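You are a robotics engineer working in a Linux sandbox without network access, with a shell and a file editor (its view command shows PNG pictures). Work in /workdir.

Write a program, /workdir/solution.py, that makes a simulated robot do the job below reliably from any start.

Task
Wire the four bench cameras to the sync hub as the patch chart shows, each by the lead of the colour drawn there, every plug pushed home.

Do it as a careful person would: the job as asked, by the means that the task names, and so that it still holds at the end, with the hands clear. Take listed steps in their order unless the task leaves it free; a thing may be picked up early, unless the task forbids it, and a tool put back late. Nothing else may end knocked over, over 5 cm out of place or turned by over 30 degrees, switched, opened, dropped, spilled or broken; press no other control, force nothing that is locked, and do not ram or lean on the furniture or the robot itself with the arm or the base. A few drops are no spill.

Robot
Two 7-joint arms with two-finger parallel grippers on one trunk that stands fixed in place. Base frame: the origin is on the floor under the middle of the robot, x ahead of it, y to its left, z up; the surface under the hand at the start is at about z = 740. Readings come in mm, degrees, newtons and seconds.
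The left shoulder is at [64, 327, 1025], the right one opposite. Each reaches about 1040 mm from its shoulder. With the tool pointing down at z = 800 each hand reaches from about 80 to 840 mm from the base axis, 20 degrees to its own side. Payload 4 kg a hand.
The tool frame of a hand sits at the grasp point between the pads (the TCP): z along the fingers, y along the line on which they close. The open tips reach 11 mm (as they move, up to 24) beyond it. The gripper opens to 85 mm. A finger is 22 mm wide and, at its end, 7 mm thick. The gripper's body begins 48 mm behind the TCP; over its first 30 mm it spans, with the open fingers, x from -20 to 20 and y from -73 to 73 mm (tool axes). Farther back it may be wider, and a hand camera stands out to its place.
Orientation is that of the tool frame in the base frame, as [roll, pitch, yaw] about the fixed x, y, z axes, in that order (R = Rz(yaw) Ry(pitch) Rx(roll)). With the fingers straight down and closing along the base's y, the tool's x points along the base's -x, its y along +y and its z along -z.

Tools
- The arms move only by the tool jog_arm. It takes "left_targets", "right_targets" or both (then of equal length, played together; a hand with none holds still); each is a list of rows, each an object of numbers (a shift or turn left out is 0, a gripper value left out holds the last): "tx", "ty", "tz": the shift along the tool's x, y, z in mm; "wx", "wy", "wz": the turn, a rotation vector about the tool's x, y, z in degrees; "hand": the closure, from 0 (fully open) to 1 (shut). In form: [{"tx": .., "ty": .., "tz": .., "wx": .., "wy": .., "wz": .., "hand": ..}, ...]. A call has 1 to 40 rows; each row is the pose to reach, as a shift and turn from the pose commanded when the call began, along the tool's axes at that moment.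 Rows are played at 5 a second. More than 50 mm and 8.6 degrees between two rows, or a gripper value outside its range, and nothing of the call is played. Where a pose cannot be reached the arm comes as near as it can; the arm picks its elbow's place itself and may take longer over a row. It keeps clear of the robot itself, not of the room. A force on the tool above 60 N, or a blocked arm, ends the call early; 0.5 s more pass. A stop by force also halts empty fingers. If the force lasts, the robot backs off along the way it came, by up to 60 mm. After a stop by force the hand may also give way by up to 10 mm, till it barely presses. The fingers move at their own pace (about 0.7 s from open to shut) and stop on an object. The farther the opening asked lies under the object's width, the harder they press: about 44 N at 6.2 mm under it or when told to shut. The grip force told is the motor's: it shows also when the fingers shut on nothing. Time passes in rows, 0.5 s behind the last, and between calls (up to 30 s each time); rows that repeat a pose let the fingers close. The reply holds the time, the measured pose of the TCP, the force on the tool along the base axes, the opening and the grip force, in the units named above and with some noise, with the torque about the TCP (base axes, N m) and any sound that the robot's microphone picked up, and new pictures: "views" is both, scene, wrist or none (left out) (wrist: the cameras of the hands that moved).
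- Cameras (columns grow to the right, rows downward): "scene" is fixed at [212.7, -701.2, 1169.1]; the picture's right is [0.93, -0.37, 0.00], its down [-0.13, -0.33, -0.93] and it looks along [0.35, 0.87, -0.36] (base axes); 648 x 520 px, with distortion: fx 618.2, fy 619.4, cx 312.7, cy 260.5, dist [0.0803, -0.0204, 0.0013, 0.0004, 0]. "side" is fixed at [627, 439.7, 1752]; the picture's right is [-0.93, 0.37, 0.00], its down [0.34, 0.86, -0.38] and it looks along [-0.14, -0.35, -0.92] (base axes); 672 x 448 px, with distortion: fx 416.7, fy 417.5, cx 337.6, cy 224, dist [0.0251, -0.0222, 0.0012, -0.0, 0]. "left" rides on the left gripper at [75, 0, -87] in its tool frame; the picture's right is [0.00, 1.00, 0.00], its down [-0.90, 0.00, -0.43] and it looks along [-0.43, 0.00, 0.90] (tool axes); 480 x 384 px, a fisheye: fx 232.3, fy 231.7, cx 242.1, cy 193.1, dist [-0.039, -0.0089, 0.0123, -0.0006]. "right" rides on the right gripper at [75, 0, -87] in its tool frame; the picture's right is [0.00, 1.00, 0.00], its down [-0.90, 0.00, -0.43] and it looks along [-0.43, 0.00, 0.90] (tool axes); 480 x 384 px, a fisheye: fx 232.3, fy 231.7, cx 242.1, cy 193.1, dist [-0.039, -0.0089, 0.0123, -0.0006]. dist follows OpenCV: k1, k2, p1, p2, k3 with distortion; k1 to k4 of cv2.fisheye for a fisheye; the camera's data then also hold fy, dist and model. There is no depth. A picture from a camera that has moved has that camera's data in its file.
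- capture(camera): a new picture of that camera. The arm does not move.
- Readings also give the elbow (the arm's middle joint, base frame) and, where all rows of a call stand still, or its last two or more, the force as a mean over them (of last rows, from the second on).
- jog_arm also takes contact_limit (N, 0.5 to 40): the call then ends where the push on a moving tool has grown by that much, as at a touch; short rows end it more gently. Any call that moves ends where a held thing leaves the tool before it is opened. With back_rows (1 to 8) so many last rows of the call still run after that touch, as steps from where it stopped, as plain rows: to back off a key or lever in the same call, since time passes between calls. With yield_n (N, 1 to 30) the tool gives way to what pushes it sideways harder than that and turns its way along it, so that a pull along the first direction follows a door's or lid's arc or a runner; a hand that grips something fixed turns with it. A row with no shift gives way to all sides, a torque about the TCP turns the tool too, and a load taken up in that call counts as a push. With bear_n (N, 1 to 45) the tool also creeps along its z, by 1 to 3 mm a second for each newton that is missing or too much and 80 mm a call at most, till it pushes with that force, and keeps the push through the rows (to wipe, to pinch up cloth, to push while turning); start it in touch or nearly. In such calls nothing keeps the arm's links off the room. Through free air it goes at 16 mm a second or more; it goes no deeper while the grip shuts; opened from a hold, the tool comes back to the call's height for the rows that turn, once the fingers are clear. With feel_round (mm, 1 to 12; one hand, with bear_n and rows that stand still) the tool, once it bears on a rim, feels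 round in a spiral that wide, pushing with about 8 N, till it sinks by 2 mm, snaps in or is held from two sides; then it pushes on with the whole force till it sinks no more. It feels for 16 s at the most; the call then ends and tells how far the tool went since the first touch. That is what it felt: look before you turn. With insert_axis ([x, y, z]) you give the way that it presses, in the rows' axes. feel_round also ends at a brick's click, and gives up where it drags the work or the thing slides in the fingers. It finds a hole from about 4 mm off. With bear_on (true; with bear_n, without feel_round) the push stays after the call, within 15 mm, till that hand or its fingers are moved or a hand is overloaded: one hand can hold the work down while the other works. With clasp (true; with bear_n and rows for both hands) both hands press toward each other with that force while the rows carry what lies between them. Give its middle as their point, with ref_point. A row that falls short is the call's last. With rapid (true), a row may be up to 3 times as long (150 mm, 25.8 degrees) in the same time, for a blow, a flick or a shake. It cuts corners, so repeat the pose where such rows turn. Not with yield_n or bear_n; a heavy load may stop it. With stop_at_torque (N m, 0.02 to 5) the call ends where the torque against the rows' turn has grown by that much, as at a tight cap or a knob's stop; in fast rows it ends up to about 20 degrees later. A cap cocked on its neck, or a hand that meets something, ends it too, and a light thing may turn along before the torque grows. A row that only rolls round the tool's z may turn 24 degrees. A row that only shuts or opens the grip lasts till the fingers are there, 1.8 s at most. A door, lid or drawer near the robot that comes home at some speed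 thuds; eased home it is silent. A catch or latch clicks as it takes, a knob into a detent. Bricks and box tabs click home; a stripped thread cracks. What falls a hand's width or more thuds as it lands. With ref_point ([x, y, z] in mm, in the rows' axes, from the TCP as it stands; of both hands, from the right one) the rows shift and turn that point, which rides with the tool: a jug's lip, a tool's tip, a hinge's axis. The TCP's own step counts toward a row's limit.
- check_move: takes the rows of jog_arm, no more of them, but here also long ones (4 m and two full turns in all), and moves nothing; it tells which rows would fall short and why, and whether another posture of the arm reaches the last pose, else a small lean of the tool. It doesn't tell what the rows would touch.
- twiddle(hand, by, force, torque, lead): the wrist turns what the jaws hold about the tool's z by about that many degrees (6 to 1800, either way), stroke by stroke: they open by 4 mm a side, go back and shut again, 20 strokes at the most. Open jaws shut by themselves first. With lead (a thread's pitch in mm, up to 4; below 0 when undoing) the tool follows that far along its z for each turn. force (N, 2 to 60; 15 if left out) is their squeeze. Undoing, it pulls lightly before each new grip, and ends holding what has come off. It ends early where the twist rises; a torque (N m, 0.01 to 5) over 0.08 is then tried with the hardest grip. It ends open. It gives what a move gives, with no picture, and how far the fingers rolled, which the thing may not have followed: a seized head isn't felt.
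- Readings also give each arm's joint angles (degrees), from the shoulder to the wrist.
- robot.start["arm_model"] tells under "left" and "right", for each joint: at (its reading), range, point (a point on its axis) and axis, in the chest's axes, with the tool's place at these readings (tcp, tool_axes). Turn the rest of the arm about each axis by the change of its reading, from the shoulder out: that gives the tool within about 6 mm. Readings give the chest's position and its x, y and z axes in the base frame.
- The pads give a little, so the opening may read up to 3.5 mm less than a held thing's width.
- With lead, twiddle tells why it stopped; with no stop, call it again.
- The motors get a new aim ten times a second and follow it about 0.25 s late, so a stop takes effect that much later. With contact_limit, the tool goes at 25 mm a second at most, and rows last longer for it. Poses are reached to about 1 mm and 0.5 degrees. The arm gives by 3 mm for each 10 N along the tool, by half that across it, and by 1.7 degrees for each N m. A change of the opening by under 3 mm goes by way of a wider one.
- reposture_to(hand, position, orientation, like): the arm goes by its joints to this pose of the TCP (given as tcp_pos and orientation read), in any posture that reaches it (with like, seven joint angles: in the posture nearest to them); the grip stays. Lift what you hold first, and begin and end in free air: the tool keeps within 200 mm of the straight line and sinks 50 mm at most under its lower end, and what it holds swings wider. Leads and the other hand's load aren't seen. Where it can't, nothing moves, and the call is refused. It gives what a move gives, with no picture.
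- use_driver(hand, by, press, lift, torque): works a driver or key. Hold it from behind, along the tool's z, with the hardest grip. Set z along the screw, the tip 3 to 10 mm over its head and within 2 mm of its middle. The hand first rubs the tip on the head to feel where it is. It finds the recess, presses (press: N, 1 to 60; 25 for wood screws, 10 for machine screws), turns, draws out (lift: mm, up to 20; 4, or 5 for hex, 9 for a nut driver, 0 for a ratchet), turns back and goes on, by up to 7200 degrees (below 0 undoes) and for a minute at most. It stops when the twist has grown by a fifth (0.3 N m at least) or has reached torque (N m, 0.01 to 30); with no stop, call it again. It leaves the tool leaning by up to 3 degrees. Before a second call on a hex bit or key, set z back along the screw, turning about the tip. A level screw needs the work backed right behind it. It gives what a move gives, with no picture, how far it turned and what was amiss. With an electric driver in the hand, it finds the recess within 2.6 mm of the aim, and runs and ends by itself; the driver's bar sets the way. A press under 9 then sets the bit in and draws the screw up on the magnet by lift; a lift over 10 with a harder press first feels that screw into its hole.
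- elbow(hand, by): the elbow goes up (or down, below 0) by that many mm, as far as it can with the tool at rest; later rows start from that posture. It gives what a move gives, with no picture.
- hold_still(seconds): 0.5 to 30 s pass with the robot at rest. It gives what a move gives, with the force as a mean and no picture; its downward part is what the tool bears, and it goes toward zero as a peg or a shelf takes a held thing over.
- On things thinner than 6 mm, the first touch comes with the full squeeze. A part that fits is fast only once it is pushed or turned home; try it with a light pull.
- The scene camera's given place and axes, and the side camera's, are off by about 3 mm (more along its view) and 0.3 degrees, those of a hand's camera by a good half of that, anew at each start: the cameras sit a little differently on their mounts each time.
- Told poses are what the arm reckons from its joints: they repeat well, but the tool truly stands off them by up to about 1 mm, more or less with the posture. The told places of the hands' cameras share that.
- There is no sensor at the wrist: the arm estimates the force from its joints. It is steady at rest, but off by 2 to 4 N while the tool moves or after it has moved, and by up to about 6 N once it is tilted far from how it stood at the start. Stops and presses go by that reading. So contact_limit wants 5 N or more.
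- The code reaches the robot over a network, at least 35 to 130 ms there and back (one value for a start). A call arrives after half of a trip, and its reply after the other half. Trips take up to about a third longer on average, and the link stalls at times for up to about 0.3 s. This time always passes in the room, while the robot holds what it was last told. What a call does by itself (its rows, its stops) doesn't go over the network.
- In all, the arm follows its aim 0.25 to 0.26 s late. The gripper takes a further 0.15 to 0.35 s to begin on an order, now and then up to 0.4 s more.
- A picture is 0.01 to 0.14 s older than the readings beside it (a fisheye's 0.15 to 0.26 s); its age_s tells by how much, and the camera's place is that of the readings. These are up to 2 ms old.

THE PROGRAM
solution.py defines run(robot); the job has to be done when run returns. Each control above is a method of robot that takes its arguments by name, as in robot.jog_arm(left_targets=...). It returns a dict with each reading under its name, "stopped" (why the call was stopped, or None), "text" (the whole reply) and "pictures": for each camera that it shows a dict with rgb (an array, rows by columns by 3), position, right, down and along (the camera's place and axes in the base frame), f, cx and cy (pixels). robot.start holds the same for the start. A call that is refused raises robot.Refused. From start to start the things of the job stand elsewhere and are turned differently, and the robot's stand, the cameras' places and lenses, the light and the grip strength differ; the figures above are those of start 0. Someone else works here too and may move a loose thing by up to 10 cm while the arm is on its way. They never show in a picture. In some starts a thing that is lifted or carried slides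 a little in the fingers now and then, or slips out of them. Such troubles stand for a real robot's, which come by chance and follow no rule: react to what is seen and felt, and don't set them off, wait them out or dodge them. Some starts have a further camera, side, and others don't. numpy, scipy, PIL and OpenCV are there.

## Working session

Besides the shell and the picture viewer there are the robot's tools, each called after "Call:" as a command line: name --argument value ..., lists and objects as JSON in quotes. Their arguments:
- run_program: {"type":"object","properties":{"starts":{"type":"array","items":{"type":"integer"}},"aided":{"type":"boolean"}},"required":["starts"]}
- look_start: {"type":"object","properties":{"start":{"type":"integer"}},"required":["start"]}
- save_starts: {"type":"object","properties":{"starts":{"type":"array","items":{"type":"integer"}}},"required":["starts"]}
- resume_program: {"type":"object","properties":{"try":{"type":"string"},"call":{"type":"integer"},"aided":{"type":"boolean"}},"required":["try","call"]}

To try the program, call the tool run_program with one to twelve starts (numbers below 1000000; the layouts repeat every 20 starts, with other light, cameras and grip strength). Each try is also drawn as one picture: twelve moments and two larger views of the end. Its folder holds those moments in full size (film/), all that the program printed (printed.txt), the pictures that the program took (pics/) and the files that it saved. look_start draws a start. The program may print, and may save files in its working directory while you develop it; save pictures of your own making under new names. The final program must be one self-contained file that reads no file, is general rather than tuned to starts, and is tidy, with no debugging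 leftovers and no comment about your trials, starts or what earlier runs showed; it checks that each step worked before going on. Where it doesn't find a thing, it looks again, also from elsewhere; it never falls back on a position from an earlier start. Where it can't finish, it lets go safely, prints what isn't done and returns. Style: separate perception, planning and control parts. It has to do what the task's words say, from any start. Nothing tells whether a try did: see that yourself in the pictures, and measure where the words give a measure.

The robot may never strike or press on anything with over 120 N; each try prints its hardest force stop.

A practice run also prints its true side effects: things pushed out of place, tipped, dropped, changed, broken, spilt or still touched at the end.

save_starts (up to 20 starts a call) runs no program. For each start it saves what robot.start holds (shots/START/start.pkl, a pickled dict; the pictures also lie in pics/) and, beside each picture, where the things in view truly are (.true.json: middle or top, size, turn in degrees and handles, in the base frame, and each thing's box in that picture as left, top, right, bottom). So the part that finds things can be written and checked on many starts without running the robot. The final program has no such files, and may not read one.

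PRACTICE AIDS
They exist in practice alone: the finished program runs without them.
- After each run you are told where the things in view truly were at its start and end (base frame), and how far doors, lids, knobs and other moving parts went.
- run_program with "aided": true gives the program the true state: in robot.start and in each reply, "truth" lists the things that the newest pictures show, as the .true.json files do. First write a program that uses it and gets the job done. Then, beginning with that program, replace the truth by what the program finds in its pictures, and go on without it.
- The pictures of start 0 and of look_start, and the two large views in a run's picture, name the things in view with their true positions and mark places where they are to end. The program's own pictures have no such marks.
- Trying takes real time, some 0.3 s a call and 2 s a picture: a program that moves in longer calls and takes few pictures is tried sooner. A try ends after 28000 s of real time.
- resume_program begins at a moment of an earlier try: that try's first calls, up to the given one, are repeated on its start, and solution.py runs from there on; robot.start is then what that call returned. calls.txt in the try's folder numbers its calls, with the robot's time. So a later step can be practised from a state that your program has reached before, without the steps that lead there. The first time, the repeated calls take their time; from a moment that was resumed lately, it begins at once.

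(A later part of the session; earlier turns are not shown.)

```bash
cd /workdir && cat parts/70_arm.py parts/75_hand.py
```

```text
# ======================================================================================
# Control: one arm
# ======================================================================================

WORK_POSTURE = [-10, 20, -40, 90, 15, 75, 150]


class Setback(Exception):
    """A step failed in a way that a new look and a new plan may mend."""


class Stuck(Exception):
    """The job can't go on."""


def closure(opening):
    return float(np.interp(opening, [0, 15, 26, 43, 60, 85], [1, 0.82, 0.7, 0.5, 0.3, 0]))


class Arm:
    """Moves one hand by poses in the base frame and takes its pictures."""

    def __init__(self, robot, side):
        self.robot, self.side, self.sign = robot, side, SIDES[side]
        self.reply = robot.start
        self.reach = Reach(robot.start, side)
        self.calibration = Calibration()
        self.heard = Counter()
        self.shut = False

    def _call(self, control, **arguments):
        reply = getattr(self.robot, control)(**arguments)
        self.reply = {**self.reply, **reply}
        for sounds in re.findall(r"^heard(.*)", reply["text"], re.MULTILINE):
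            self.heard.update(re.findall(r"\w+", sounds))
        return not reply["stopped"]

    def _reading(self, name):
        return self.reply[f"{self.side}_{name}"]

    @property
    def pose(self):
        return Pose(np.array(self._reading("tcp_pos"), float), turn("xyz", self._reading("orientation")))

    @property
    def force(self):
        return np.array(self._reading("contact_force"), float)

    @property
    def joints(self):
        return np.array(self._reading("joint angles"), float)

    @property
    def elbow(self):
        return np.array(self._reading("elbow"), float)

    @property
    def opening(self):
        return float(self._reading("width"))

    def _rows(self, path, step, spin):
        rows, start, back = [], self.pose, self.pose.inverse()
        for goal in path:
            distance, angle = start.gap(goal)
            count = int(max(1, np.ceil(distance / step), np.ceil(angle / spin)))
            for k in range(1, count + 1):
                row = back @ start.toward(goal, k / count)
                values = [*row.p, *Rotation.from_matrix(row.R).as_rotvec(degrees=True)]
                rows.append(dict(zip(("tx", "ty", "tz", "wx", "wy", "wz"), map(float, values))))
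            start = goal
        return rows

    def _play(self, rows, **options):
        return self._call("jog_arm", **{f"{self.side}_targets": rows}, **options)

    def move(self, *path, step=40.0, spin=8.0, opening=None, rest=0, **options):
        """Go through the poses; returns whether the call ran to its end."""
        rows = self._rows(path, step, spin)
        rows += [dict(rows[-1]) for _ in range(rest)]
        if opening is not None:
            for row in rows:
                row["hand"] = closure(opening)
        return self._play(rows, **options)

    def go(self, *path, **options):
        """Move through free air, and make sure that the hand got there."""
        if not self.move(*path, **options):
            raise Setback(f"the {self.side} hand was stopped: {self.reply['stopped']}")
        distance, angle = self.pose.gap(path[-1])
        if distance > 8 or angle > 5:
            raise Setback(f"the {self.side} hand fell short of its goal")

    def settle(self, goal, tolerance=1.0):
        """Take out what the motors left of the way to a pose."""
        for _ in range(3):
            distance, angle = self.pose.gap(goal)
            if distance + 0.5 * angle < tolerance:
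                break
            self.move(goal, rest=1)

    def grip(self, opening):
        self.shut = opening < BODY_HEIGHT
        self._play([{"hand": closure(opening)}] * 3)

    def unwind(self):
        """Take the posture with the elbow up and the wrist in mid range, unless the arm has it."""
        if self.joints[1] < 0 or self.joints[6] < 0:
            self._call("reposture_to", hand=self.side, position=self.pose.p.tolist(),
                       orientation=[180, 0, 180], like=WORK_POSTURE)

    def look(self):
        self._call("capture", camera=self.side)
        return View(self.reply["pictures"][self.side], self.pose, self.opening).correct(self.calibration.mount)

    def look_from(self, tool, opening=None):
        if self.pose.gap(tool)[0] > 5 or opening is not None:
            self.move(tool, opening=opening, rest=2)
        return self.look()


# ======================================================================================
# Control: handling a plug
# ======================================================================================


class Hand(Arm):
    """Takes a plug from the table, and pushes it into a socket or lays it down."""

    LIFT = 65.0  # carries a plug over the plugs and cables that are in their sockets
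    SLIP = 2.5  # a plug that has slid more than this in the fingers is taken anew
    RELEASE = 19.5  # an opening that keeps the fingers off the neighbouring plugs
    NARROW = 18.5  # an opening that lets no other cable in beside the plug
    SQUEEZE = 7.0  # the opening asked for to hold a plug with the full force
    AIMS = [(0, 0), (0, 2.5), (0, -2.5), (2.5, 0), (-2.5, 0), (0, 5), (0, -5)]

    def __init__(self, robot, side):
        super().__init__(robot, side)
        self.colour = None
        self.held = None  # the held plug's pose in the tool frame
        self.advance = None  # where the picture showed its front when it was taken

    @property
    def bench(self):
        return BenchMap(self.calibration.fixtures["hub"])

    def socket(self, name):
        """A socket's pose as this arm reckons it: a camera's by its letter, a port's by number."""
        fixtures = self.calibration.fixtures
        return fixtures.get(name) if name in LETTERS else fixtures["hub"].shifted(y=-port_offset(int(name)))

    def pick(self, colour, plug, grip, seated):
        for attempt in range(3):
            plug, view = self._sight(colour, plug, grip, seated)
            across = leads_across(view, colour, plug, 5)
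            if len(across) < 2 or attempt == 2:
                break
            plug = self._draw_out(plug, grip, across)
        crowded = len(leads_across(view, colour, plug, 17)) > 2 and not grip.askew
        self._take(colour, plug, grip.on(plug), self.NARROW if crowded else None)
        self.advance = plug_advance(self.look(), colour, self.pose @ self.held)
        if self.advance is None:
            raise Setback(f"the {colour} plug doesn't show between the fingers")
        room = min(0.0, -35 - self.bench.place(plug)[0])
        self._carry(self.pose.moved(self.LIFT * UP + room * self.bench.frame.R[:, 0]), step=18)

    def _sight(self, colour, plug, grip, seated):
        """Stop over a plug; returns where it lies now, and the picture."""
        for _ in range(2):
            self.go(grip.on(plug).moved(HOVER * UP), opening=grip.opening, rest=2)
            view = self.look()
            found = [pose for _, pose in find_plugs(view, colour, self.bench, seated)]
            nearest = min(found, key=lambda pose: sum(pose.gap(plug)), default=None)
            distance, angle = nearest.gap(plug) if nearest else (np.inf, np.inf)
            if distance > 35 or angle > 25:
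                raise Setback(f"the {colour} plug isn't where it was")
            plug = nearest
            if distance < 8 and angle < 8:
                break
        return plug, view

    def _draw_out(self, plug, grip, across):
        """Slide a plug from under a lead that lies across it, held by the end that is free."""
        if across.mean() > -BODY_LENGTH / 2:
            hold, way = np.clip(across.min() - 3, -18, 0), across.min() - NOSE_LENGTH - 20
        else:
            hold, way = np.clip(across.max() + 31, 0, 20), across.max() + BODY_LENGTH + 30
        self._close_at(grip.on(plug.shifted(x=hold)), self.NARROW)
        start = self.pose
        self.move(start.moved(2 * UP + way * plug.R[:, 0]), step=5, contact_limit=8)
        plug = plug.moved((self.pose.p - start.p) * [1, 1, 0])
        self.withdraw()
        return plug

    def _close_at(self, tool, opening):
        """Lower the open fingers to a pose and shut them; a cable may keep them a little higher."""
        self.go(tool.moved(22 * UP), opening=opening, rest=2 * bool(opening))
        self.settle(tool.moved(22 * UP), 1.5)
        self.move(tool, step=8, contact_limit=10)
        above = self.pose.p[2] - tool.p[2]
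        if above > 5.5:
            raise Setback(f"something is in the way of the {self.side} hand's fingers")
        self.settle(tool.moved(max(above, 0) * UP), 1.2)
        self.grip(self.SQUEEZE)

    def _take(self, colour, plug, tool, opening=None):
        """Close on a plug's sides and note how it sits in the hand."""
        self._close_at(tool, opening)
        if abs(self.opening - BODY_WIDTH) > 0.9:
            raise Setback(f"the fingers shut at {self.opening} mm, not on the {colour} plug's sides")
        between = Pose.level([*self.pose.p[:2], plug.p[2]], self.pose.yaw)
        middle = between.local(plug.world([-BODY_LENGTH / 2, 0, 0]))[0]
        self.colour, self.held = colour, self.pose.inverse() @ between.shifted(x=middle + BODY_LENGTH / 2)

    def _carry(self, *path, step=25, **options):
        try:
            self.go(*path, step=step, **options)
        finally:
            if self.opening < BODY_HEIGHT - 3:
                self.held = None
        if self.held is None:
            raise Setback(f"the {self.colour} plug slipped out of the fingers")

    def put_down(self, place):
        tool = self.bench.plug_at(place) @ self.held.inverse()
        self._carry(tool.moved(self.LIFT * UP), tool.moved(15 * UP))
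        self.move(tool, step=5, contact_limit=8)
        self.withdraw()

    def let_go(self, place):
        """Lay down what the hand still holds, and take it clear."""
        try:
            if self.held:
                self.put_down(place)
        except Setback as setback:
            print(f"Setback: {setback}.")
        self.withdraw()

    def withdraw(self):
        """Open the fingers and rise clear of the leads."""
        if self.shut:
            self.grip(max(self.RELEASE, self.opening + 4.5))
        self.held = None
        if self.pose.p[2] < SOCKET_Z + 70:
            back = -unit(self.pose.R[:, 1] @ turn("z", 90))
            self.move(self.pose.moved(25 * UP + 4 * back), self.pose.moved(70 * UP + 30 * back), step=18, rest=2)

    def plug_in(self, socket):
        """Put the held plug into a socket, let go of it and see that it is home."""
        ahead, home = socket.R[:, 0], socket @ self.held.inverse()
        self._carry(home.moved(17 * UP - 80 * ahead), home.moved(6 * UP - 34 * ahead), rest=2)
        advance = plug_advance(self.look(), self.colour, self.pose @ self.held)
        if advance is None or abs(advance - self.advance) > self.SLIP:
            raise Setback(f"the {self.colour} plug has slid in the fingers")
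        if not any(self._enter(socket.shifted(y=y, z=z)) for y, z in self.AIMS):
            raise Setback(f"the {self.colour} plug doesn't go into its socket")
        self.withdraw()
        self.see_home(self.colour, socket, self.look())

    def _depth(self, socket):
        return socket.local((self.pose @ self.held).p)[0]

    def _enter(self, aim):
        """Try the nose at one aim; push on if it goes in, else draw back."""
        ahead, home = aim.R[:, 0], aim @ self.held.inverse()
        before = home.moved(-(NOSE_LENGTH + 4) * ahead)
        self._carry(before, step=10)
        self.settle(before)
        start = self.pose
        snaps = self.heard["snap"]
        self.move(home.moved(-2 * ahead), step=3, contact_limit=14)
        if self._depth(aim) > 4 - NOSE_LENGTH:
            guided = self.pose.p - start.p
            self._push(aim, guided - ahead * (guided @ ahead))
            if self.heard["snap"] > snaps:
                return True
            advance = plug_advance(self.look(), self.colour, aim.shifted(x=-7))
            if advance is not None and advance - 7 > 4 - NOSE_LENGTH:
                return True
            self._carry(before.moved(-12 * ahead), step=5)
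            raise Setback(f"the {self.colour} plug gave way before its socket")
        self._carry(self.pose.moved(-6 * ahead))
        return False

    def _push(self, socket, sideways=0.0):
        beyond = (14 - self._depth(socket)) * socket.R[:, 0]
        self.move(self.pose.moved(beyond + sideways), step=2.5, contact_limit=20)

    def see_home(self, colour, socket, view, doubted=False):
        """Take hold of a plug again and push it if it is in doubt or shows a gap to its socket."""
        for most_gap in (-np.inf if doubted else 1.7, 2.6, 3.2):
            advance = plug_advance(view, colour, socket.shifted(x=-4))
            if advance is not None and 4 - advance < most_gap:
                return
            if advance is None or most_gap > 3:
                raise Setback(f"the {colour} plug isn't home")
            plug = socket.shifted(x=advance - 4)
            self.go(Grip().on(plug).moved(70 * UP), opening=self.RELEASE + 2)
            self._take(colour, plug, Grip().on(plug))
            self._push(socket)
            self.withdraw()
            view = self.look()
```

```bash
cd /workdir && cat parts/80_job.py dev/dbg_save.py dev/build.sh
```

```text
# ======================================================================================
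# Control: the job
# ======================================================================================


class Station:
    """Both hands at the bench; one works while the other waits high up on its own side."""

    def __init__(self, robot):
        self.hands = {side: Hand(robot, side) for side in SIDES}
        self.hub = None

    def vantage(self, hand, back, out, up, tilt=0.0, yaw=0.0):
        """The tool pose that puts a hand's camera so far before, beside and above the hub's ports."""
        return tool_for_camera(self.hub.world([-back, out * hand.sign, up]), self.hub.yaw + yaw * hand.sign, tilt)

    def waiting_pose(self, hand):
        return self.vantage(hand, 200, 300, 330)

    def park(self, *hands):
        for hand in hands:
            if hand.pose.gap(self.waiting_pose(hand))[0] > 5:
                hand.move(self.waiting_pose(hand), rest=2)
                hand.unwind()

    def use(self, side):
        self.park(*(hand for hand in self.hands.values() if hand.side != side))
        return self.hands[side]

    def look(self, side, *vantage, opening=None):
        hand = self.use(side)
        return hand.look_from(self.vantage(hand, *vantage), opening)

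    def heard(self, sound):
        return sum(hand.heard[sound] for hand in self.hands.values())


class Survey:
    """Finds the hub, the cameras and the chart's wiring, looking from more places if it must."""

    def __init__(self, station):
        self.station = station

    @staticmethod
    def _look_until(what, rounds, find):
        views = []
        for new_views in rounds:
            views += new_views
            for some in (new_views, views):
                found = find(some)
                if found:
                    return found
        raise Stuck(f"{what} could not be made out")

    def find_hub(self):
        def find(views):
            score, hub = hub_pattern().search(views, Pose.level([640, 0, SOCKET_Z]), 220, 360,
                                              (-12, -6, 0, 6, 12))[0]
            return score > 0.5 and hub

        hands = sorted(self.station.hands.values(), key=lambda hand: hand.sign * hand.pose.p[1])
        rounds = ([hand.look_from(tool_for_camera([x, y * hand.sign, z], 0, tilt), FULL_OPENING) for hand in hands]
                  for x, y, z, tilt in ((350, 170, 1080, 28), (420, 140, 1020, 25), (330, 260, 1020, 25)))
        return self._look_until("the hub", rounds, find)

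    def _sides(self):
        """The sides, beginning with the one whose hand can make room for the other."""
        return sorted(SIDES, key=lambda side: SIDES[side] * self.station.hub.p[1])

    def find_cameras(self):
        def find(views):
            found = camera_pattern().search(views, self.station.hub, 30, 420, (0,), count=len(LETTERS))
            if len(found) < len(LETTERS) or found[-1][0] < 0.4:
                return None
            poses = [Pose.level(pose.p, self.station.hub.yaw) for _, pose in found]
            cameras, worst = assign_letters(views, poses, camera_pattern)
            return worst > 0.3 and cameras

        rounds = ([self.station.look(side, *vantage) for side in self._sides() for vantage in vantages]
                  for vantages in ([(190, 230, 190, 20)], [(170, 310, 140, 15), (170, 170, 140, 15)]))
        return self._look_until("the cameras", rounds, find)

    def read_wiring(self):
        def find(views):
            around = Pose.level(self.station.hub.world([220, 0, CHART_Z - SOCKET_Z]), self.station.hub.yaw)
            score, chart = chart_pattern().search(views, around, 100, 200, np.arange(-24, 25, 8))[0]
            return score > 0.55 and read_chart(views, chart)

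        rounds = ([self.station.look(side, *vantage)]
                  for vantage in ((130, 130, 330, 58, -5), (110, 60, 300, 62), (170, 150, 320, 55, -10))
                  for side in self._sides()[::-1])
        return self._look_until("the chart", rounds, find)

    def calibrate(self, side, cameras):
        """Let a hand look closely at the hub and at the cameras on its side."""
        station, hand = self.station, self.station.hands[side]
        outs = {letter: hand.sign * station.hub.local(pose.p)[1] for letter, pose in cameras.items()}
        own = {letter: cameras[letter] for letter in sorted(cameras, key=outs.get, reverse=True) if outs[letter] > 0}
        for back, up in ((165, 105), (150, 125)):
            vantages = [(back, outs[letter], up, 15) for letter in own]
            vantages += [(back, 15, up, 15), (back - 25, -15, up + 45, 8, 25)]
            hand.calibration.views += [station.look(side, *vantage) for vantage in vantages]
            if hand.calibration.fit({"hub": station.hub, **own}) < 0.3 and set(own) <= set(hand.calibration.fixtures):
                return
        raise Stuck(f"the sockets could not be made out with the {side} hand")

    def run(self):
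        """Returns the wiring, as {letter: (colour, port)}."""
        for hand in self.station.hands.values():
            hand.unwind()
        self.station.hub = self.find_hub()
        self.station.use(self._sides()[1])
        cameras = self.find_cameras()
        wiring = self.read_wiring()
        for side in self._sides()[::-1]:
            self.calibrate(side, cameras)
        self.station.hub = self.station.hands["left"].calibration.fixtures["hub"]
        return wiring


class Job:
    """Looks at the bench, plans, makes the plan's first move, and so on till all plugs are home."""

    MOST_MOVES = 45
    VANTAGES = ((200, 300, 330), (190, 90, 230), (240, 380, 230), (290, 200, 260))

    def __init__(self, station, wiring):
        self.station, self.hands = station, station.hands
        self.bench = BenchMap(station.hub)
        self.sockets, known = {}, {}
        for letter, (colour, port) in wiring.items():
            for name in (letter, str(port)):
                sides = [side for side, hand in self.hands.items() if hand.socket(name)]
                known[name] = (self.bench.place(self.hands[sides[0]].socket(name)), sides)
            self.sockets[colour] = tuple(sorted((letter, str(port)), key=lambda name: -known[name][0][1]))
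        self.known = known
        self.planner = Planner({side: hand.reach for side, hand in self.hands.items()}, self.bench, known)
        self.home = set()
        self.pops = 0  # how often a plug had been heard to come out before the last inspection

    def undone(self):
        return [f"the {colour} lead to {'camera' if name in LETTERS else 'port'} {name}"
                for colour, names in self.sockets.items() for name in names if name not in self.home]

    def _socket_pose(self, name):
        return self.hands[self.known[name][1][0]].socket(name)

    def _seated_poses(self, lead):
        return [self._socket_pose(name) for name, seated in zip(lead.sockets, lead.seated) if seated]

    def _lead(self, colour, views):
        """A lead as the pictures show it, or None if a plug of it doesn't show."""
        names = self.sockets[colour]
        seated = tuple(shows_plug(views, colour, self._socket_pose(name)) for name in names)
        self.home -= {name for name, there in zip(names, seated) if not there}
        lead = Lead(colour, names, tuple(self.known[name][0] for name in names), seated)
        found = [] if all(seated) else distinct_plugs(
            [find for view in views for find in find_plugs(view, colour, self.bench, self._seated_poses(lead))])
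        loose = [pose for _, pose in found[:seated.count(False)]]
        if len(loose) < seated.count(False):
            return None
        leftward = sum(pose.R[:, 1] for pose in loose) + self.bench.frame.R[:, 1]
        loose.sort(key=lambda pose: pose.p @ leftward)
        return replace(lead, places=tuple(place if there else self.bench.place(loose.pop())
                                          for place, there in zip(lead.places, seated)))

    def _look_at_bench(self):
        """The leads that show, their courses, and how each covers the others' loose plugs."""
        views, leads = [], {}
        self.station.park(*self.hands.values())
        for vantage in self.VANTAGES:
            views += [self.station.look(side, *vantage) for side in SIDES]
            leads = {colour: leads.get(colour) or self._lead(colour, views) for colour in self.sockets}
            if all(leads.values()):
                break
        leads = [lead for lead in leads.values() if lead]
        cover = np.zeros((len(leads), 2, len(leads)))
        for index, end, other in np.ndindex(cover.shape):
            if other != index and not leads[index].seated[end]:
                plug = self.bench.plug_at(leads[index].places[end])
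                view = min(views, key=lambda v: np.linalg.norm(v.pose.p - plug.p))
                cover[index, end, other] = plug_cover(view, leads[other].colour, plug)
        courses = [trace_lead(views, lead.colour, self.bench, self._seated_poses(lead), COURSE_POINTS) for lead in leads]
        return leads, np.array(courses), cover

    def _make(self, move, lead, other_courses):
        hand = self.station.use(move.side)
        try:
            hand.pick(lead.colour, self.bench.plug_at(lead.places[move.end]), move.grip, self._seated_poses(lead))
            self.planner.note_moved(lead.colour)
            if move.socket:
                hand.plug_in(hand.socket(move.socket))
                self.home.add(move.socket)
            else:
                hand.put_down(move.spot)
        except Setback as setback:
            print(f"Setback: {setback}.")
            self.planner.note_setback(move)
            hand.let_go(self.planner.refuge(move, lead, other_courses))

    def _inspect(self):
        """Look closely at every plug in its socket, and push home any that isn't."""
        self.home.clear()
        doubted, self.pops = self.station.heard("pop") > self.pops, self.station.heard("pop")
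        for side, hand in self.hands.items():
            for colour, name in ((colour, name) for colour, names in self.sockets.items() for name in names):
                out = hand.sign * self.known[name][0][1]
                if out > 0:
                    try:
                        hand.see_home(colour, hand.socket(name),
                                      self.station.look(side, 150, out, 165, 15, opening=2 * Hand.RELEASE), doubted)
                        self.home.add(name)
                    except Setback as setback:
                        print(f"Setback: {setback}.")
                        hand.withdraw()

    def run(self):
        for _ in range(self.MOST_MOVES):
            leads, courses, cover = self._look_at_bench()
            if len(leads) == len(self.sockets) and all(all(lead.seated) for lead in leads):
                self._inspect()
                if not self.undone():
                    return
                continue
            moves = self.planner.plan(leads, courses, cover) if leads else ()
            if not moves:
                raise Stuck("no plug that is still loose is in sight and in reach")
            index = [lead.colour for lead in leads].index(moves[0].colour)
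            self._make(moves[0], leads[index], np.delete(courses, index, axis=0))
        raise Stuck("too many moves have failed")


def run(robot):
    station, job = Station(robot), None
    try:
        job = Job(station, Survey(station).run())
        job.run()
    except (Stuck, robot.Refused) as reason:
        print(f"Giving up: {reason}.")
    for hand in station.hands.values():
        if station.hub:
            hand.withdraw()
            station.park(hand)
    undone = job.undone() if job else ["all four leads"]
    print("Not done: " + ", ".join(undone) + "." if undone else "All four cameras are wired as the chart shows.")


import pickle as _pk, builtins as _bi, traceback as _tb
_n=[0]
LOG=open('log.txt','w',buffering=1)
np.set_printoptions(precision=1,suppress=True,linewidth=200)
def log(*a): _bi.print(*a,file=LOG)
def print(*a): _bi.print(*a); log('PRINT',*a)
_look=Arm.look
def _look2(self):
    v=_look(self); _n[0]+=1; v.n=_n[0]
    _pk.dump(dict(pic=dict(self.reply['pictures'][self.side]),tool=(self.pose.p,self.pose.R),opening=self.opening,mount=self.calibration.mount,side=self.side,truth=self.reply.get('truth'),t=self.reply['t']),open(f'v{_n[0]:03d}.pkl','wb'))
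    log('   look',_n[0],self.side)
    return v
Arm.look=_look2
_call=Arm._call; _c=[0]
def _call2(self,control,**o):
    ok=_call(self,control,**o); _c[0]+=1
    extra=[l[:110] for l in self.reply['text'].split('\n') if l.strip() and not l.startswith(('stops so far','t:','left_','right_','chest','right joints','left joints'))]
    P=self.pose
    if control!='capture':
        log('  ',f'#{_c[0]}',self.side[0],self.reply['t'],len(o.get(self.side+'_targets',[])),P.p,round(P.yaw,1),'F',self.force,'w',self.opening,'E',self.elbow.round().astype(int).tolist(),'j',self.joints.round().astype(int).tolist(),*[k for k in o if 'targets' not in k],*extra)
    elif any('heard' in l for l in extra): log('   ',*[l for l in extra if 'heard' in l])
    return ok
Arm._call=_call2
def _mv(m): return f"{m.colour[0]}{'LR'[m.end]}{m.side[0]}{'' if m.grip==Grip(15,0) else (m.grip.tilt,m.grip.askew)}>{m.socket or m.spot}".replace(' ','')
_plan=Planner.plan
def _plan2(self,leads,courses,cover):
    log('SCENE',' '.join(f"{l.colour[0]}:"+'|'.join('*' if s else ','.join(map(str,p)) for p,s in zip(l.places,l.seated)) for l in leads),'cover',[f"{leads[i].colour[0]}{'LR'[e]}<{leads[j].colour[0]}{cover[i,e,j]:.1f}" for i,e,j in np.argwhere(cover>0)])
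    r=_plan(self,leads,courses,cover); log('PLAN',*map(_mv,r),round(self.best.cost,1)); return r
Planner.plan=_plan2
_la=leads_across
def leads_across(v,c,p,h):
    r=_la(v,c,p,h)
    if len(r): log('   across',c,h,len(r),r.min(),r.max())
    return r
_adv=plug_advance
def plug_advance(v,c,p):
    r=_adv(v,c,p); log('   advance',c,r if r is None else round(r,1)); return r
_dep=Hand._depth
def _dep2(self,s):
    log('   depth',s.local((self.pose@self.held).p)); return _dep(self,s)
Hand._depth=_dep2
_sr=Survey.run
def _sr2(self):
    r=_sr(self); log('SURVEY',r,self.station.hub.p,round(self.station.hub.yaw,1))
    _pk.dump({s:(h.calibration.mount,{k:(p.p,p.R) for k,p in h.calibration.fixtures.items()}) for s,h in self.station.hands.items()},open('cal.pkl','wb'))
    return r
Survey.run=_sr2
_run=run
def run(robot):
    try: _run(robot)
    except Exception: log(_tb.format_exc()); raise
Job.MOST_MOVES=24
#!/bin/bash
# usage: build.sh [extra files...]
cd /workdir; cat parts/*.py "$@" > solution.py; python3 -m py_compile solution.py && wc -l solution.py
```

```bash
cd /workdir && cat dev/ed.py dev/lib.py dev/sc.py dev/t14.py dev/picks.py; ls; ls runs 2>/dev/null | tail -20
```

```text
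def sub(p,*pairs):
    p='/workdir/'+p; s=open(p).read()
    for a,b in pairs:
        assert s.count(a)==1,(p,a,s.count(a))
        s=s.replace(a,b)
    open(p,'w').write(s)
def between(p,a,b,new):
    p='/workdir/'+p; s=open(p).read()
    assert s.count(a)==1,(p,a,s.count(a))
    i=s.index(a); j=s.index(b,i) if b else len(s)
    open(p,'w').write(s[:i]+new+s[j:])
import sys,glob,pickle,time,json,os
src=''.join(open(f).read() for f in sorted(glob.glob('/workdir/parts/*.py')))
open('/tmp/sol_mod.py','w').write(src)
sys.path.insert(0,'/tmp')
from sol_mod import *
np.set_printoptions(precision=2,suppress=True,linewidth=170)
def lv(run,n,corr=True):
    d=pickle.load(open(f'/workdir/runs/{run}/v{n:03d}.pkl','rb'))
    v=View(d['pic'],Pose(*d['tool']),d['opening'])
    if corr: v.correct(d['mount'])
    v.side=d['side'];v.truth=d.get('truth');v.opening=d['opening'];v.t=d['t'];v.n=n
    return v
def allv(run): return [lv(run,int(os.path.basename(f)[1:4])) for f in sorted(glob.glob(f'/workdir/runs/{run}/v[0-9]*.pkl'))]
def save(name,ims,cols=4,sc=1):
    ims=[cv2.resize(np.ascontiguousarray(i),None,fx=sc,fy=sc,interpolation=cv2.INTER_CUBIC) if sc!=1 else i for i in ims]
    ims=[np.repeat(i[...,None],3,2) if i.ndim==2 else i for i in ims]
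    h=max(i.shape[0] for i in ims);w=max(i.shape[1] for i in ims)
    ims=[np.pad(np.clip(i,0,255).astype(np.uint8),((0,h-i.shape[0]),(0,w-i.shape[1]),(0,0))) for i in ims]
    while len(ims)%cols: ims.append(ims[0]*0)
    cv2.imwrite(f'/workdir/view/{name}.png',np.vstack([np.hstack(ims[i:i+cols]) for i in range(0,len(ims),cols)])[...,::-1])
def plug_truth(things):
    out=[]
    for t in things:
        if t['name'].endswith('plug'):
            P=Pose.level(t['centre'],t['yaw']+90); out.append((t['name'].split()[0],P.shifted(x=12.5),t['tilt']))
    return out
def start_truth(s):
    seen={}
    for f in glob.glob(f'/workdir/shots/{s%20}/pics/*.true.json'):
        for t in json.load(open(f))['things']: seen[(t['name'],tuple(t['centre']))]=t
    return plug_truth(seen.values())
def rough7(s): return {k:Pose(*p) for k,p in pickle.load(open('/workdir/dev/rough7.pkl','rb'))[s].items()}
def crop(v,P,img=None,r=22,sc=8,draw=()):
    c=v.project(P).round().astype(int); o=c-r
    im=np.pad(v.rgb if img is None else np.repeat(np.clip(img,0,255)[...,None],3,2).astype(np.uint8),((r,r),(r,r),(0,0)))[c[1]:c[1]+2*r,c[0]:c[0]+2*r]
    im=cv2.resize(im,None,fx=sc,fy=sc,interpolation=cv2.INTER_CUBIC)
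    for pose,col in draw:
        for piece in PLUG_PIECES:
            q=((v.project(pose.world(piece))-o+.5)*sc-.5).astype(np.int32)
            cv2.polylines(im,[cv2.convexHull(q)],True,col,1)
    return im[::-1,::-1]
def mosaic(views,hub,res=1.25,z=3):
    xs=np.arange(30,-380,-res);ys=np.arange(500,-500,-res)
    X,Y=np.meshgrid(xs,ys,indexing='ij');P=np.stack([X+hub[0],Y+hub[1],0*X+740+z],-1)
    tot=0;w=1e-9
    for v in views:
        rgb=v.rgb.astype(np.float32);rgb=rgb/np.median(rgb[v.clear>0],0)*170
        im,seen=v.sample(rgb,P);k=seen*(300/np.linalg.norm(P-v.pose.p,axis=-1))**40*1e9
        tot=tot+im*k[...,None];w=w+k
    return np.ascontiguousarray(np.clip(tot/w[...,None],0,255).astype(np.uint8))
def scenes(run):
    L=open(f'/workdir/runs/{run}/log.txt').read().split('\n');out=[];looks=[]
    for l in L:
        if l.startswith('   look'): looks.append(int(l.split()[1]))
        if l.startswith('SCENE'): out.append(looks[-2:])
    return out
from lib import *
run=sys.argv[1]; cal=pickle.load(open(f'../runs/{run}/cal.pkl','rb')); hub=cal['left'][1]['hub'][0]
a,b=(int(sys.argv[2]),int(sys.argv[3])) if len(sys.argv)>2 else (0,99)
L=open(f'/workdir/runs/{run}/log.txt').read().split('\n');looks=[];S=[]
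for l in L:
    if l.startswith('   look'): looks.append(int(l.split()[1]))
    if l.startswith('PLAN'): S.append([list(looks),' '.join(l.split()[1:2])]);looks=[]
    if l.startswith('PRINT Setback') and S: S[-1][1]+=' !'
S.append([looks,'end'])
ims=[]
for k,(ns,txt) in list(enumerate(S))[a:b]:
    V=[lv(run,n) for n in ns[-10:]]; V=[v for v in V if v.pose.p[2]>1100 and v.pose.R[2,2]<-.85][-2:]
    if not V: continue
    im=mosaic(V,hub,2.1);cv2.putText(im,f'{k} v{V[0].n} {txt}',(3,188),0,.5,(200,0,200),2);ims.append(im)
save('a',ims,4)
from lib import *
H=pickle.load(open('hubs.pkl','rb'))
SOCK={'A':310,'B':190,'C':-190,'D':-310,**{str(k):-port_offset(k) for k in range(1,7)}}
W={'yellow':('A','3'),'red':('B','5'),'green':('2','C'),'blue':('4','D')}
def setup(s):
    st=pickle.load(open(f'../shots/{s}/start.pkl','rb'))
    B=BenchMap(Pose.level([*H[s],SOCKET_Z]))
    P=Planner({k:Reach(st,k) for k in SIDES},B,{n:((0,y,0),['left','right'] if n not in LETTERS else ['left' if y>0 else 'right']) for n,y in SOCK.items()})
    T=start_truth(s);leads=[]
    for c in HUES:
        ps=sorted([B.place(p) for cc,p,_ in T if cc==c],key=lambda q:-q[1])
        leads.append(Lead(c,W[c],tuple(ps),(False,False)))
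    return P,leads
if __name__=='__main__':
  for s in range(20):
    P,leads=setup(s)
    C=lead_courses([l.places for l in leads]); M=along_plugs([l.places for l in leads],-12.5)
    d=np.abs(C[None,None]-M[:,:,None]).min(-1); cover=np.clip((25-d)/10,0,1)
    for k in range(4): cover[k,:,k]=0
    t=time.time(); mv=P.plan(leads,C,cover)
    print(s,H[s].round(),f'{time.time()-t:.1f}s {P.best.cost:.1f}',' '.join(f"{m.colour[0]}{'LR'[m.end]}{m.side[0]}{'' if m.grip==Grip(15,0) else (m.grip.tilt,m.grip.askew)}>{m.socket or m.spot}".replace(' ','') for m in mv))
from lib import *
import re
def picks(run):
    """(colour, hover n, closed n, later in-hand n or None)"""
    L=open(f'../runs/{run}/log.txt').read().split('\n'); out=[]; looks=[]; w=None
    for i,l in enumerate(L):
        if l.startswith('   look'): looks.append(int(l.split()[1]))
        m=re.search(r'#\d+ \w [\d.]+ \d+ \[(.*?)\].* w ([\d.]+)',l)
        if m: z=float(m[1].split()[2]); w=float(m[2])
        if l.startswith('   advance') and L[i-1].startswith('   look') and z<785 and w<16.5:
            out.append((l.split()[1],looks[-2],looks[-1],l.split()[2]))
    return out
def held_truth(v,c):
    return min((t for t in v.truth if t['name']==c+' plug'),key=lambda t:np.linalg.norm(np.array(t['centre'])-v.tool.p))
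RUNS=['010_start0','010_start16']+[f'011_start{s}' for s in (1,2,3,4,5,16)]
if __name__=='__main__':
  for run in RUNS:
    print(run,end=': ')
    for c,h,n,a in picks(run):
        t=held_truth(lv(run,n),c); t0=held_truth(lv(run,h),c); print(f"{c[0]}{n}:{t0['tilt']}/{t['tilt']},{t['centre'][2]:.0f},{a}",end=' ')
    print()
  print(t)
__pycache__
dev
parts
pics
runs
shots
solution.py
start0
view
007_start12
007_start13
007_start14
007_start15
007_start16
007_start17
007_start18
007_start19
007_start4
007_start7
008_start10
009_start10
010_start0
010_start16
011_start1
011_start16
011_start2
011_start3
011_start4
011_start5
```

```bash
cd /workdir && cat parts/30_fixtures.py parts/40_calib.py | head -300
```

```text
# ======================================================================================
# Perception: the hub, the cameras and the chart
# ======================================================================================


class Sketch:
    """A drawing of a flat face: u runs to the right and v up the face, from its origin."""

    STEP = 0.5

    def __init__(self, u_range, v_range, shade):
        self.u0, self.v1 = u_range[0], v_range[1]
        size = (int(np.ptp(v_range) / self.STEP), int(np.ptp(u_range) / self.STEP))
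        self.image = np.full(size, shade, np.float32)

    def _patch(self, u, v, width, height):
        col = round((u - width / 2 - self.u0) / self.STEP)
        row = round((self.v1 - v - height / 2) / self.STEP)
        return self.image[max(row, 0):row + round(height / self.STEP),
                          max(col, 0):col + round(width / self.STEP)]

    def box(self, u, v, width, height, shade):
        self._patch(u, v, width, height)[:] = shade

    def glyph(self, char, u, v, height, shade):
        canvas = np.zeros((160, 160), np.uint8)
        cv2.putText(canvas, char, (30, 125), cv2.FONT_HERSHEY_SIMPLEX, 4, 255, 18)
        x, y, w, h = cv2.boundingRect(canvas)
        patch = self._patch(u, v, height * (0.9 if char.isalpha() else w / h * 0.92), height)
        ink = cv2.resize(canvas[y:y + h, x:x + w], patch.shape[::-1], interpolation=cv2.INTER_AREA)
        patch += ink / 255.0 * (shade - patch)


class Pattern:
    """The look of a fixture, whose frame has x into its front, y to the left and z up.

    Each face is (sketch, x and z of its origin, its lean back from upright).
    """

    def __init__(self, faces, step):
        self.step = step
        rows, profile = [], []
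        for sketch, (x, z), lean in faces:
            blurred = cv2.GaussianBlur(sketch.image, None, 0.5 * step / Sketch.STEP)
            stride = round(step / Sketch.STEP)
            rows.append(blurred[stride // 2::stride, stride // 2::stride])
            v = sketch.v1 - (np.arange(len(rows[-1])) + 0.5) * step
            a = np.radians(lean)
            profile.append(np.stack([x + v * np.sin(a), 0 * v, z + v * np.cos(a)], axis=1))
        self.image, self.profile = np.vstack(rows), np.vstack(profile)
        self.first_y = -faces[0][0].u0 - step / 2

    def points(self, pose, extra=0):
        """The pattern's points at a pose, with so many more columns to each side."""
        columns = np.arange(-extra, self.image.shape[1] + extra)
        ys = self.first_y - columns * self.step
        return pose.world(self.profile[:, None] + ys[None, :, None] * np.array([0, 1.0, 0]))

    def match(self, views, pose, extra=0):
        """Correlation with the pictures for each sideways shift of the pose, left to right."""
        points = self.points(pose, extra)
        ones = np.ones_like(self.image)
        total, weight = 0.0, 0.0
        for view in views:
            shade, seen = view.sample(view.gray, points)
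            seen = seen.astype(np.float32)
            shade = np.log(shade + 20) * seen
            n, sx, sxx, st, stt, sxt = (
                cv2.matchTemplate(a, b, cv2.TM_CCORR)[0].astype(float) for a, b in
                ((seen, ones), (shade, ones), (shade ** 2, ones), (seen, self.image),
                 (seen, self.image ** 2), (shade, self.image)))
            n = np.maximum(n, 1.0)
            spread = np.abs((sxx - sx * sx / n + 1e-3 * n) * (stt - st * st / n + 1e-4 * n))
            share = (n / self.image.size) ** 2
            total = total + share * (sxt - sx * st / n) / np.sqrt(spread + 1e-9)
            weight = weight + share
        return total / np.maximum(weight, 0.7)

    def search(self, views, around, depth, width, yaws, count=1):
        """The best matches, as (score, pose), within a depth and a width of a pose."""
        extra = int(width / self.step)
        found = []
        for yaw in yaws:
            for x in np.arange(-depth, depth + 0.1, self.step):
                line = Pose.level(around.world([x, 0, 0]), around.yaw + yaw)
                scores = self.match(views, line, extra)
                peaks = np.flatnonzero(scores == ndimage.maximum_filter1d(scores, 15))
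                for k in peaks[np.argsort(-scores[peaks])[:count]]:
                    found.append((scores[k], line.shifted(y=(extra - k) * self.step)))
        best = []
        for score, pose in sorted(found, key=lambda f: -f[0]):
            if len(best) < count and all(pose.gap(b)[0] > 50 for _, b in best):
                best.append((score, pose))
        return sorted((self.polish(views, pose) for _, pose in best), key=lambda f: -f[0])

    def polish(self, views, pose):
        """Climb to the nearest best match."""
        best = self.match(views, pose)[0]
        for size in (1.0, 0.5, 0.25):
            moves = np.vstack([np.eye(3), -np.eye(3)]) * size * [self.step, self.step, 2.0]
            for _ in range(12):
                trials = [Pose.level(pose.world([x, y, 0]), pose.yaw + a) for x, y, a in moves]
                scores = [self.match(views, trial)[0] for trial in trials]
                if max(scores) <= best:
                    break
                best, pose = max(scores), trials[int(np.argmax(scores))]
        return best, pose


def port_offset(port, pitch=PORT_PITCH):
    """How far a port lies to the right of the middle of its row."""
    return (port - (PORT_COUNT + 1) / 2) * pitch


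def hub_pattern():
    top, front = Sketch((-105, 105), (2, 86), 1.0), Sketch((-105, 105), (-18, 27), 0.8)
    top.box(-3, 59, 184, 32, 0.62)
    for port in range(1, PORT_COUNT + 1):
        u = port_offset(port)
        top.glyph(str(port), u, 16.5, 22, 0.15)
        front.glyph(str(port), u, 17.7, 13.5, 0.15)
        front.box(u, 0, *PORT_SIZE, 0.1)
    return Pattern([(top, (0, 28), 90), (front, (0, 0), 0)], 3.0)


def camera_pattern(letter=None):
    """A camera's base, with one letter or with a blend of all."""
    faces = []
    for v_range, origin, lean, v, height in (((0, 36), (0, 21), 90, 16.5, 21.5),
                                             ((-40, 20), (0, 0), 0, -25, 16)):
        sketches = [Sketch((-28, 28), v_range, 0.0) for _ in letter or LETTERS]
        for sketch, char in zip(sketches, letter or LETTERS):
            sketch.glyph(char, 0, v, height, 1.0)
        sketch.image = np.mean([s.image for s in sketches], axis=0)
        faces.append((sketch, origin, lean))
    front = faces[1][0]
    front.box(0, 0, *FRAME_OUTER, 1.0)
    front.box(0, 0, *FRAME_INNER, 0.1)
    return Pattern(faces, 1.0 if letter else 2.0)


CHART_LEAN, CHART_Z, CHART_PORT_PITCH = 30.0, TABLE_Z + 157.0, 47.2
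CHART_BOXES = (-151.5, -50.5, 50.5, 151.5)


def chart_pattern():
    """The chart's boxes, without its wiring; the origin is the middle of its row of ports."""
    sheet = Sketch((-204, 204), (-68, 196), 1.0)
    sheet.box(0, -22.5, 302, 69, 0.72)
    for port in range(1, PORT_COUNT + 1):
        u = port_offset(port, CHART_PORT_PITCH)
        sheet.box(u, -1, 21, 14, 0.25)
        sheet.glyph(str(port), u, -23, 25, 0.1)
    for u in CHART_BOXES:
        sheet.box(u, 150.5, 84, 65, 0.1)
        sheet.box(u, 159, 30, 34, 0.55)
        sheet.box(u, 130, 70, 10, 0.45)
    return Pattern([(sheet, (0, 0), CHART_LEAN)], 4.0)


def chart_letter_pattern(letter):
    box = Sketch((-30, 30), (139, 181), 0.0)
    box.glyph(letter, 0, 159, 36, 1.0)
    return Pattern([(box, (0, 0), CHART_LEAN)], 2.0)


def assign_letters(views, poses, pattern_of):
    """Give each pose one of the letters; returns the poses by letter and the worst match."""
    patterns = [pattern_of(letter) for letter in LETTERS]
    scores = np.array([[max(pattern.match(views, pose.shifted(x=x), 2).max() for x in (-1.5, 0, 1.5))
                        for pattern in patterns] for pose in poses])
    rows, cols = linear_sum_assignment(-scores)
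    return {LETTERS[c]: poses[r] for r, c in zip(rows, cols)}, scores[rows, cols].min()



def read_chart(views, chart):
    """The wiring that the chart draws, as {letter: (colour, port)}, or None if it isn't plain."""
    boxes, worst = assign_letters(views, [chart.shifted(y=-u) for u in CHART_BOXES], chart_letter_pattern)
    lean = np.radians(CHART_LEAN)

    def colour_at(pose, heights):
        points = pose.world([[[v * np.sin(lean), y, v * np.cos(lean)] for v in heights]
                             for y in np.arange(-10, 10.1)])
        amounts = dict.fromkeys(HUES, 0.0)
        for view, colour in itertools.product(views, HUES):
            mask, seen = view.sample(view.mask(colour), points)
            amounts[colour] = max(amounts[colour], (mask * seen).mean())
        best = max(amounts, key=amounts.get)
        return best if amounts[best] > 0.06 else None

    ports = {colour_at(chart.shifted(y=-port_offset(port, CHART_PORT_PITCH)), range(8, 22)): port
             for port in range(1, PORT_COUNT + 1)}
    colours = {letter: colour_at(box, range(103, 116)) for letter, box in boxes.items()}
    if worst < 0.3 or set(colours.values()) != set(HUES) or not set(HUES) <= set(ports):
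        return None
    return {letter: (colour, ports[colour]) for letter, colour in sorted(colours.items())}


# ======================================================================================
# Perception: how a hand's camera sits, and where the sockets are for that hand
# ======================================================================================


def rectangle_lines(y, size, sign):
    """The sides of a rectangle on a fixture's front; bright outside (sign 1) or inside (-1)."""
    w, h = size[0] / 2, size[1] / 2
    return [line for s in (1, -1) for line in (
        ([0, y + s * w, 2 - h], [0, y + s * w, h - 2], [0, s * sign, 0]),
        ([0, y + 2 - w, s * h], [0, y + w - 2, s * h], [0, 0, s * sign]))]


def fixture_edges(name):
    if name == "hub":
        return Edges.of([line for port in range(1, PORT_COUNT + 1)
                         for line in rectangle_lines(-port_offset(port), PORT_SIZE, 1)], 3.0)
    return Edges.of(rectangle_lines(0, FRAME_OUTER, -1) + rectangle_lines(0, FRAME_INNER, 1))


def finger_edges():
    """The outline of the open pads as the hand's camera sees them, in the tool frame."""
    tip, far, near, end, inner, outer = 11.0, -11.0, 9.3, 10.1, 42.6, 49.8
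    return Edges.of([line for s in (1, -1) for line in (
        ([far, s * inner, tip - 32], [far, s * inner, tip - 5], [0, -s, 0]),
        ([far + 5, s * inner, tip], [near - 3, s * inner, tip], [0, -s, 0]),
        ([near, s * (inner + 2), end], [near, s * (outer - 2), end], [0, 0, 1]),
        ([11, s * outer, tip - 7], [11, s * outer, tip - 4], [0, s, 0]))], 0.8)


class Calibration:
    """Fits a hand camera's mounting error and the fixtures' poses to that hand's pictures.

    The open fingers tie the camera to the tool; the sockets, seen from several places, tie it to
    the bench. The poses are in the frame that this arm reckons in, so its own errors drop out.
    """

    RANGE = 290.0

    def __init__(self):
        self.views = []
        self.mount = np.zeros(6)
        self.fixtures = {}

    def _shows(self, view, pose):
        offset = pose.local(view.pose.p)
        return np.linalg.norm(offset) < self.RANGE and abs(offset[1]) < 0.9 * abs(offset[0])

    def fit(self, rough):
        """Refine from rough fixture poses; returns the typical miss in pixels."""
        for name, pose in rough.items():
            views = [view.correct(self.mount) for view in self.views if self._shows(view, pose)]
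            if views and name not in self.fixtures:
                pattern = hub_pattern() if name == "hub" else camera_pattern(name)
                self.fixtures[name] = Pose.level(pattern.polish(views, pose)[1].p, pose.yaw)
        names = list(self.fixtures)
        edges = {name: fixture_edges(name) for name in names}
        backlit = np.max([view.gray for view in self.views], axis=0)
        start = np.concatenate([self.mount, [self.fixtures["hub"].p[2], 0, 0, 0]]
                               + [[*self.fixtures[n].p[:2], self.fixtures[n].yaw] for n in names])

        def unpack(values):
            for view in self.views:
                view.correct(values[:6])
            return {name: Pose.level([x, y, values[6]], yaw)
                    for name, (x, y, yaw) in zip(names, values[10:].reshape(-1, 3))}

        def misses(values, sightings, fingers):
            poses = unpack(values)
            bloom = dict(zip(("fingers", "hub", "camera"), values[7:10]))
            parts = [s.misses(poses[name]) + bloom.get(name, bloom["camera"]) for name, s in sightings]
            parts += [(s.misses(s.view.tool) + bloom["fingers"]) / np.sqrt(len(fingers)) for s in fingers]
            priors = [values[:3] * 0.1, values[3:6] * 0.5, [(values[6] - SOCKET_Z) * 0.2],
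                      values[7:10] * 0.1, (values[15::3] - values[12]) * 0.3]
            return np.concatenate(parts + priors)

        for reach in (7, 4, 2, 2):
            poses = unpack(start)
            fingers = [Sighting(view, backlit, finger_edges(), view.tool, reach + 2) for view in self.views]
            sightings = [(name, Sighting(view, view.gray, edges[name], poses[name], min(reach, 4), view.clear))
                         for name in names for view in self.views if self._shows(view, poses[name])]
            result = least_squares(misses, start, args=(sightings, fingers), loss="soft_l1", f_scale=0.3)
            start = result.x
        self.mount, self.fixtures = start[:6], unpack(start)
        return float(np.median(np.abs(result.fun)))
```

```bash
cd /workdir/dev && python3 sc.py 011_start2 && ls ../runs/011_start2 | head -8; grep -E "^(PLAN|PRINT|SCENE)|pop|thud" ../runs/011_start2/log.txt | cut -c1-220
```

```text
cal.pkl
calls.txt
film
film.png
log.txt
pics
printed.txt
solution.py
SCENE y:-73,130,27|-36,59,24 r:-169,-214,16|-148,-292,14 g:-127,329,-15|-150,251,-16 b:-105,-26,1|-108,-108,0 cover []
PLAN yRl>3 gRl>(-150,0,-45) gLl>2 gRr>C yLl>A rRr(5,0)>(-110,-256,45) bLl>4 rLr(15,-10)>(-70,128,45) rRr>5 rLl>B bRr>D 19.0
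SCENE y:-73,129,21|* r:-169,-214,16|-148,-292,15 g:-127,329,-16|-150,251,-17 b:-106,-26,1|-109,-108,-1 cover []
PLAN bLl>4 rLr>(-70,64,30) rRr>5 rLl>B bRr>D gRl>(-190,-64,-45) gLl>2 gRr>C yLl>A 16.4
SCENE y:-73,129,20|* r:-169,-214,16|-148,-292,15 g:-127,329,-15|-150,252,-17 b:*|-105,-113,-14 cover []
PLAN rLr>(-110,64,30) rRr>5 rLl>B bRr>D gRl>(-190,-64,-45) gLl>2 gRr>C yLl>A 14.5
SCENE y:-73,129,20|* r:-115,67,35|-156,-289,-63 g:-127,329,-15|-150,252,-16 b:*|-105,-113,-15 cover []
PLAN rRr>5 rLl>B bRr>D gRl>(-190,-64,-45) gLl>2 gRr>C yLl>A 11.6
SCENE y:-73,129,20|* r:-116,71,25|* g:-127,329,-15|-150,251,-17 b:*|-105,-113,-15 cover []
PLAN rLl>B bRr>D gRl>(-190,-64,-45) gLl>2 gRr>C yLl>A 9.8
SCENE y:-73,129,20|* r:*|* g:-127,329,-15|-149,251,-17 b:*|-105,-113,-15 cover []
PLAN bRr>D gRl>(-190,-64,-45) gLl>2 gRr>C yLl>A 8.2
SCENE y:-73,129,20|* r:*|* g:-127,329,-15|-149,251,-16 b:*|* cover []
PLAN gRl>(-190,-64,-45) gLl>2 gRr>C yLl>A 7.1
SCENE y:-73,129,20|* r:*|* g:-146,296,53|-188,-62,-49 b:*|* cover []
PLAN gLl>2 gRr>C yLl>A 4.5
SCENE y:-73,129,20|* r:*|* g:*|-185,-70,-56 b:*|* cover []
PLAN gRr>C yLl>A 2.7
SCENE y:-73,129,20|* r:*|* g:*|* b:*|* cover []
PLAN yLl>A 1.3
PRINT All four cameras are wired as the chart shows.
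```

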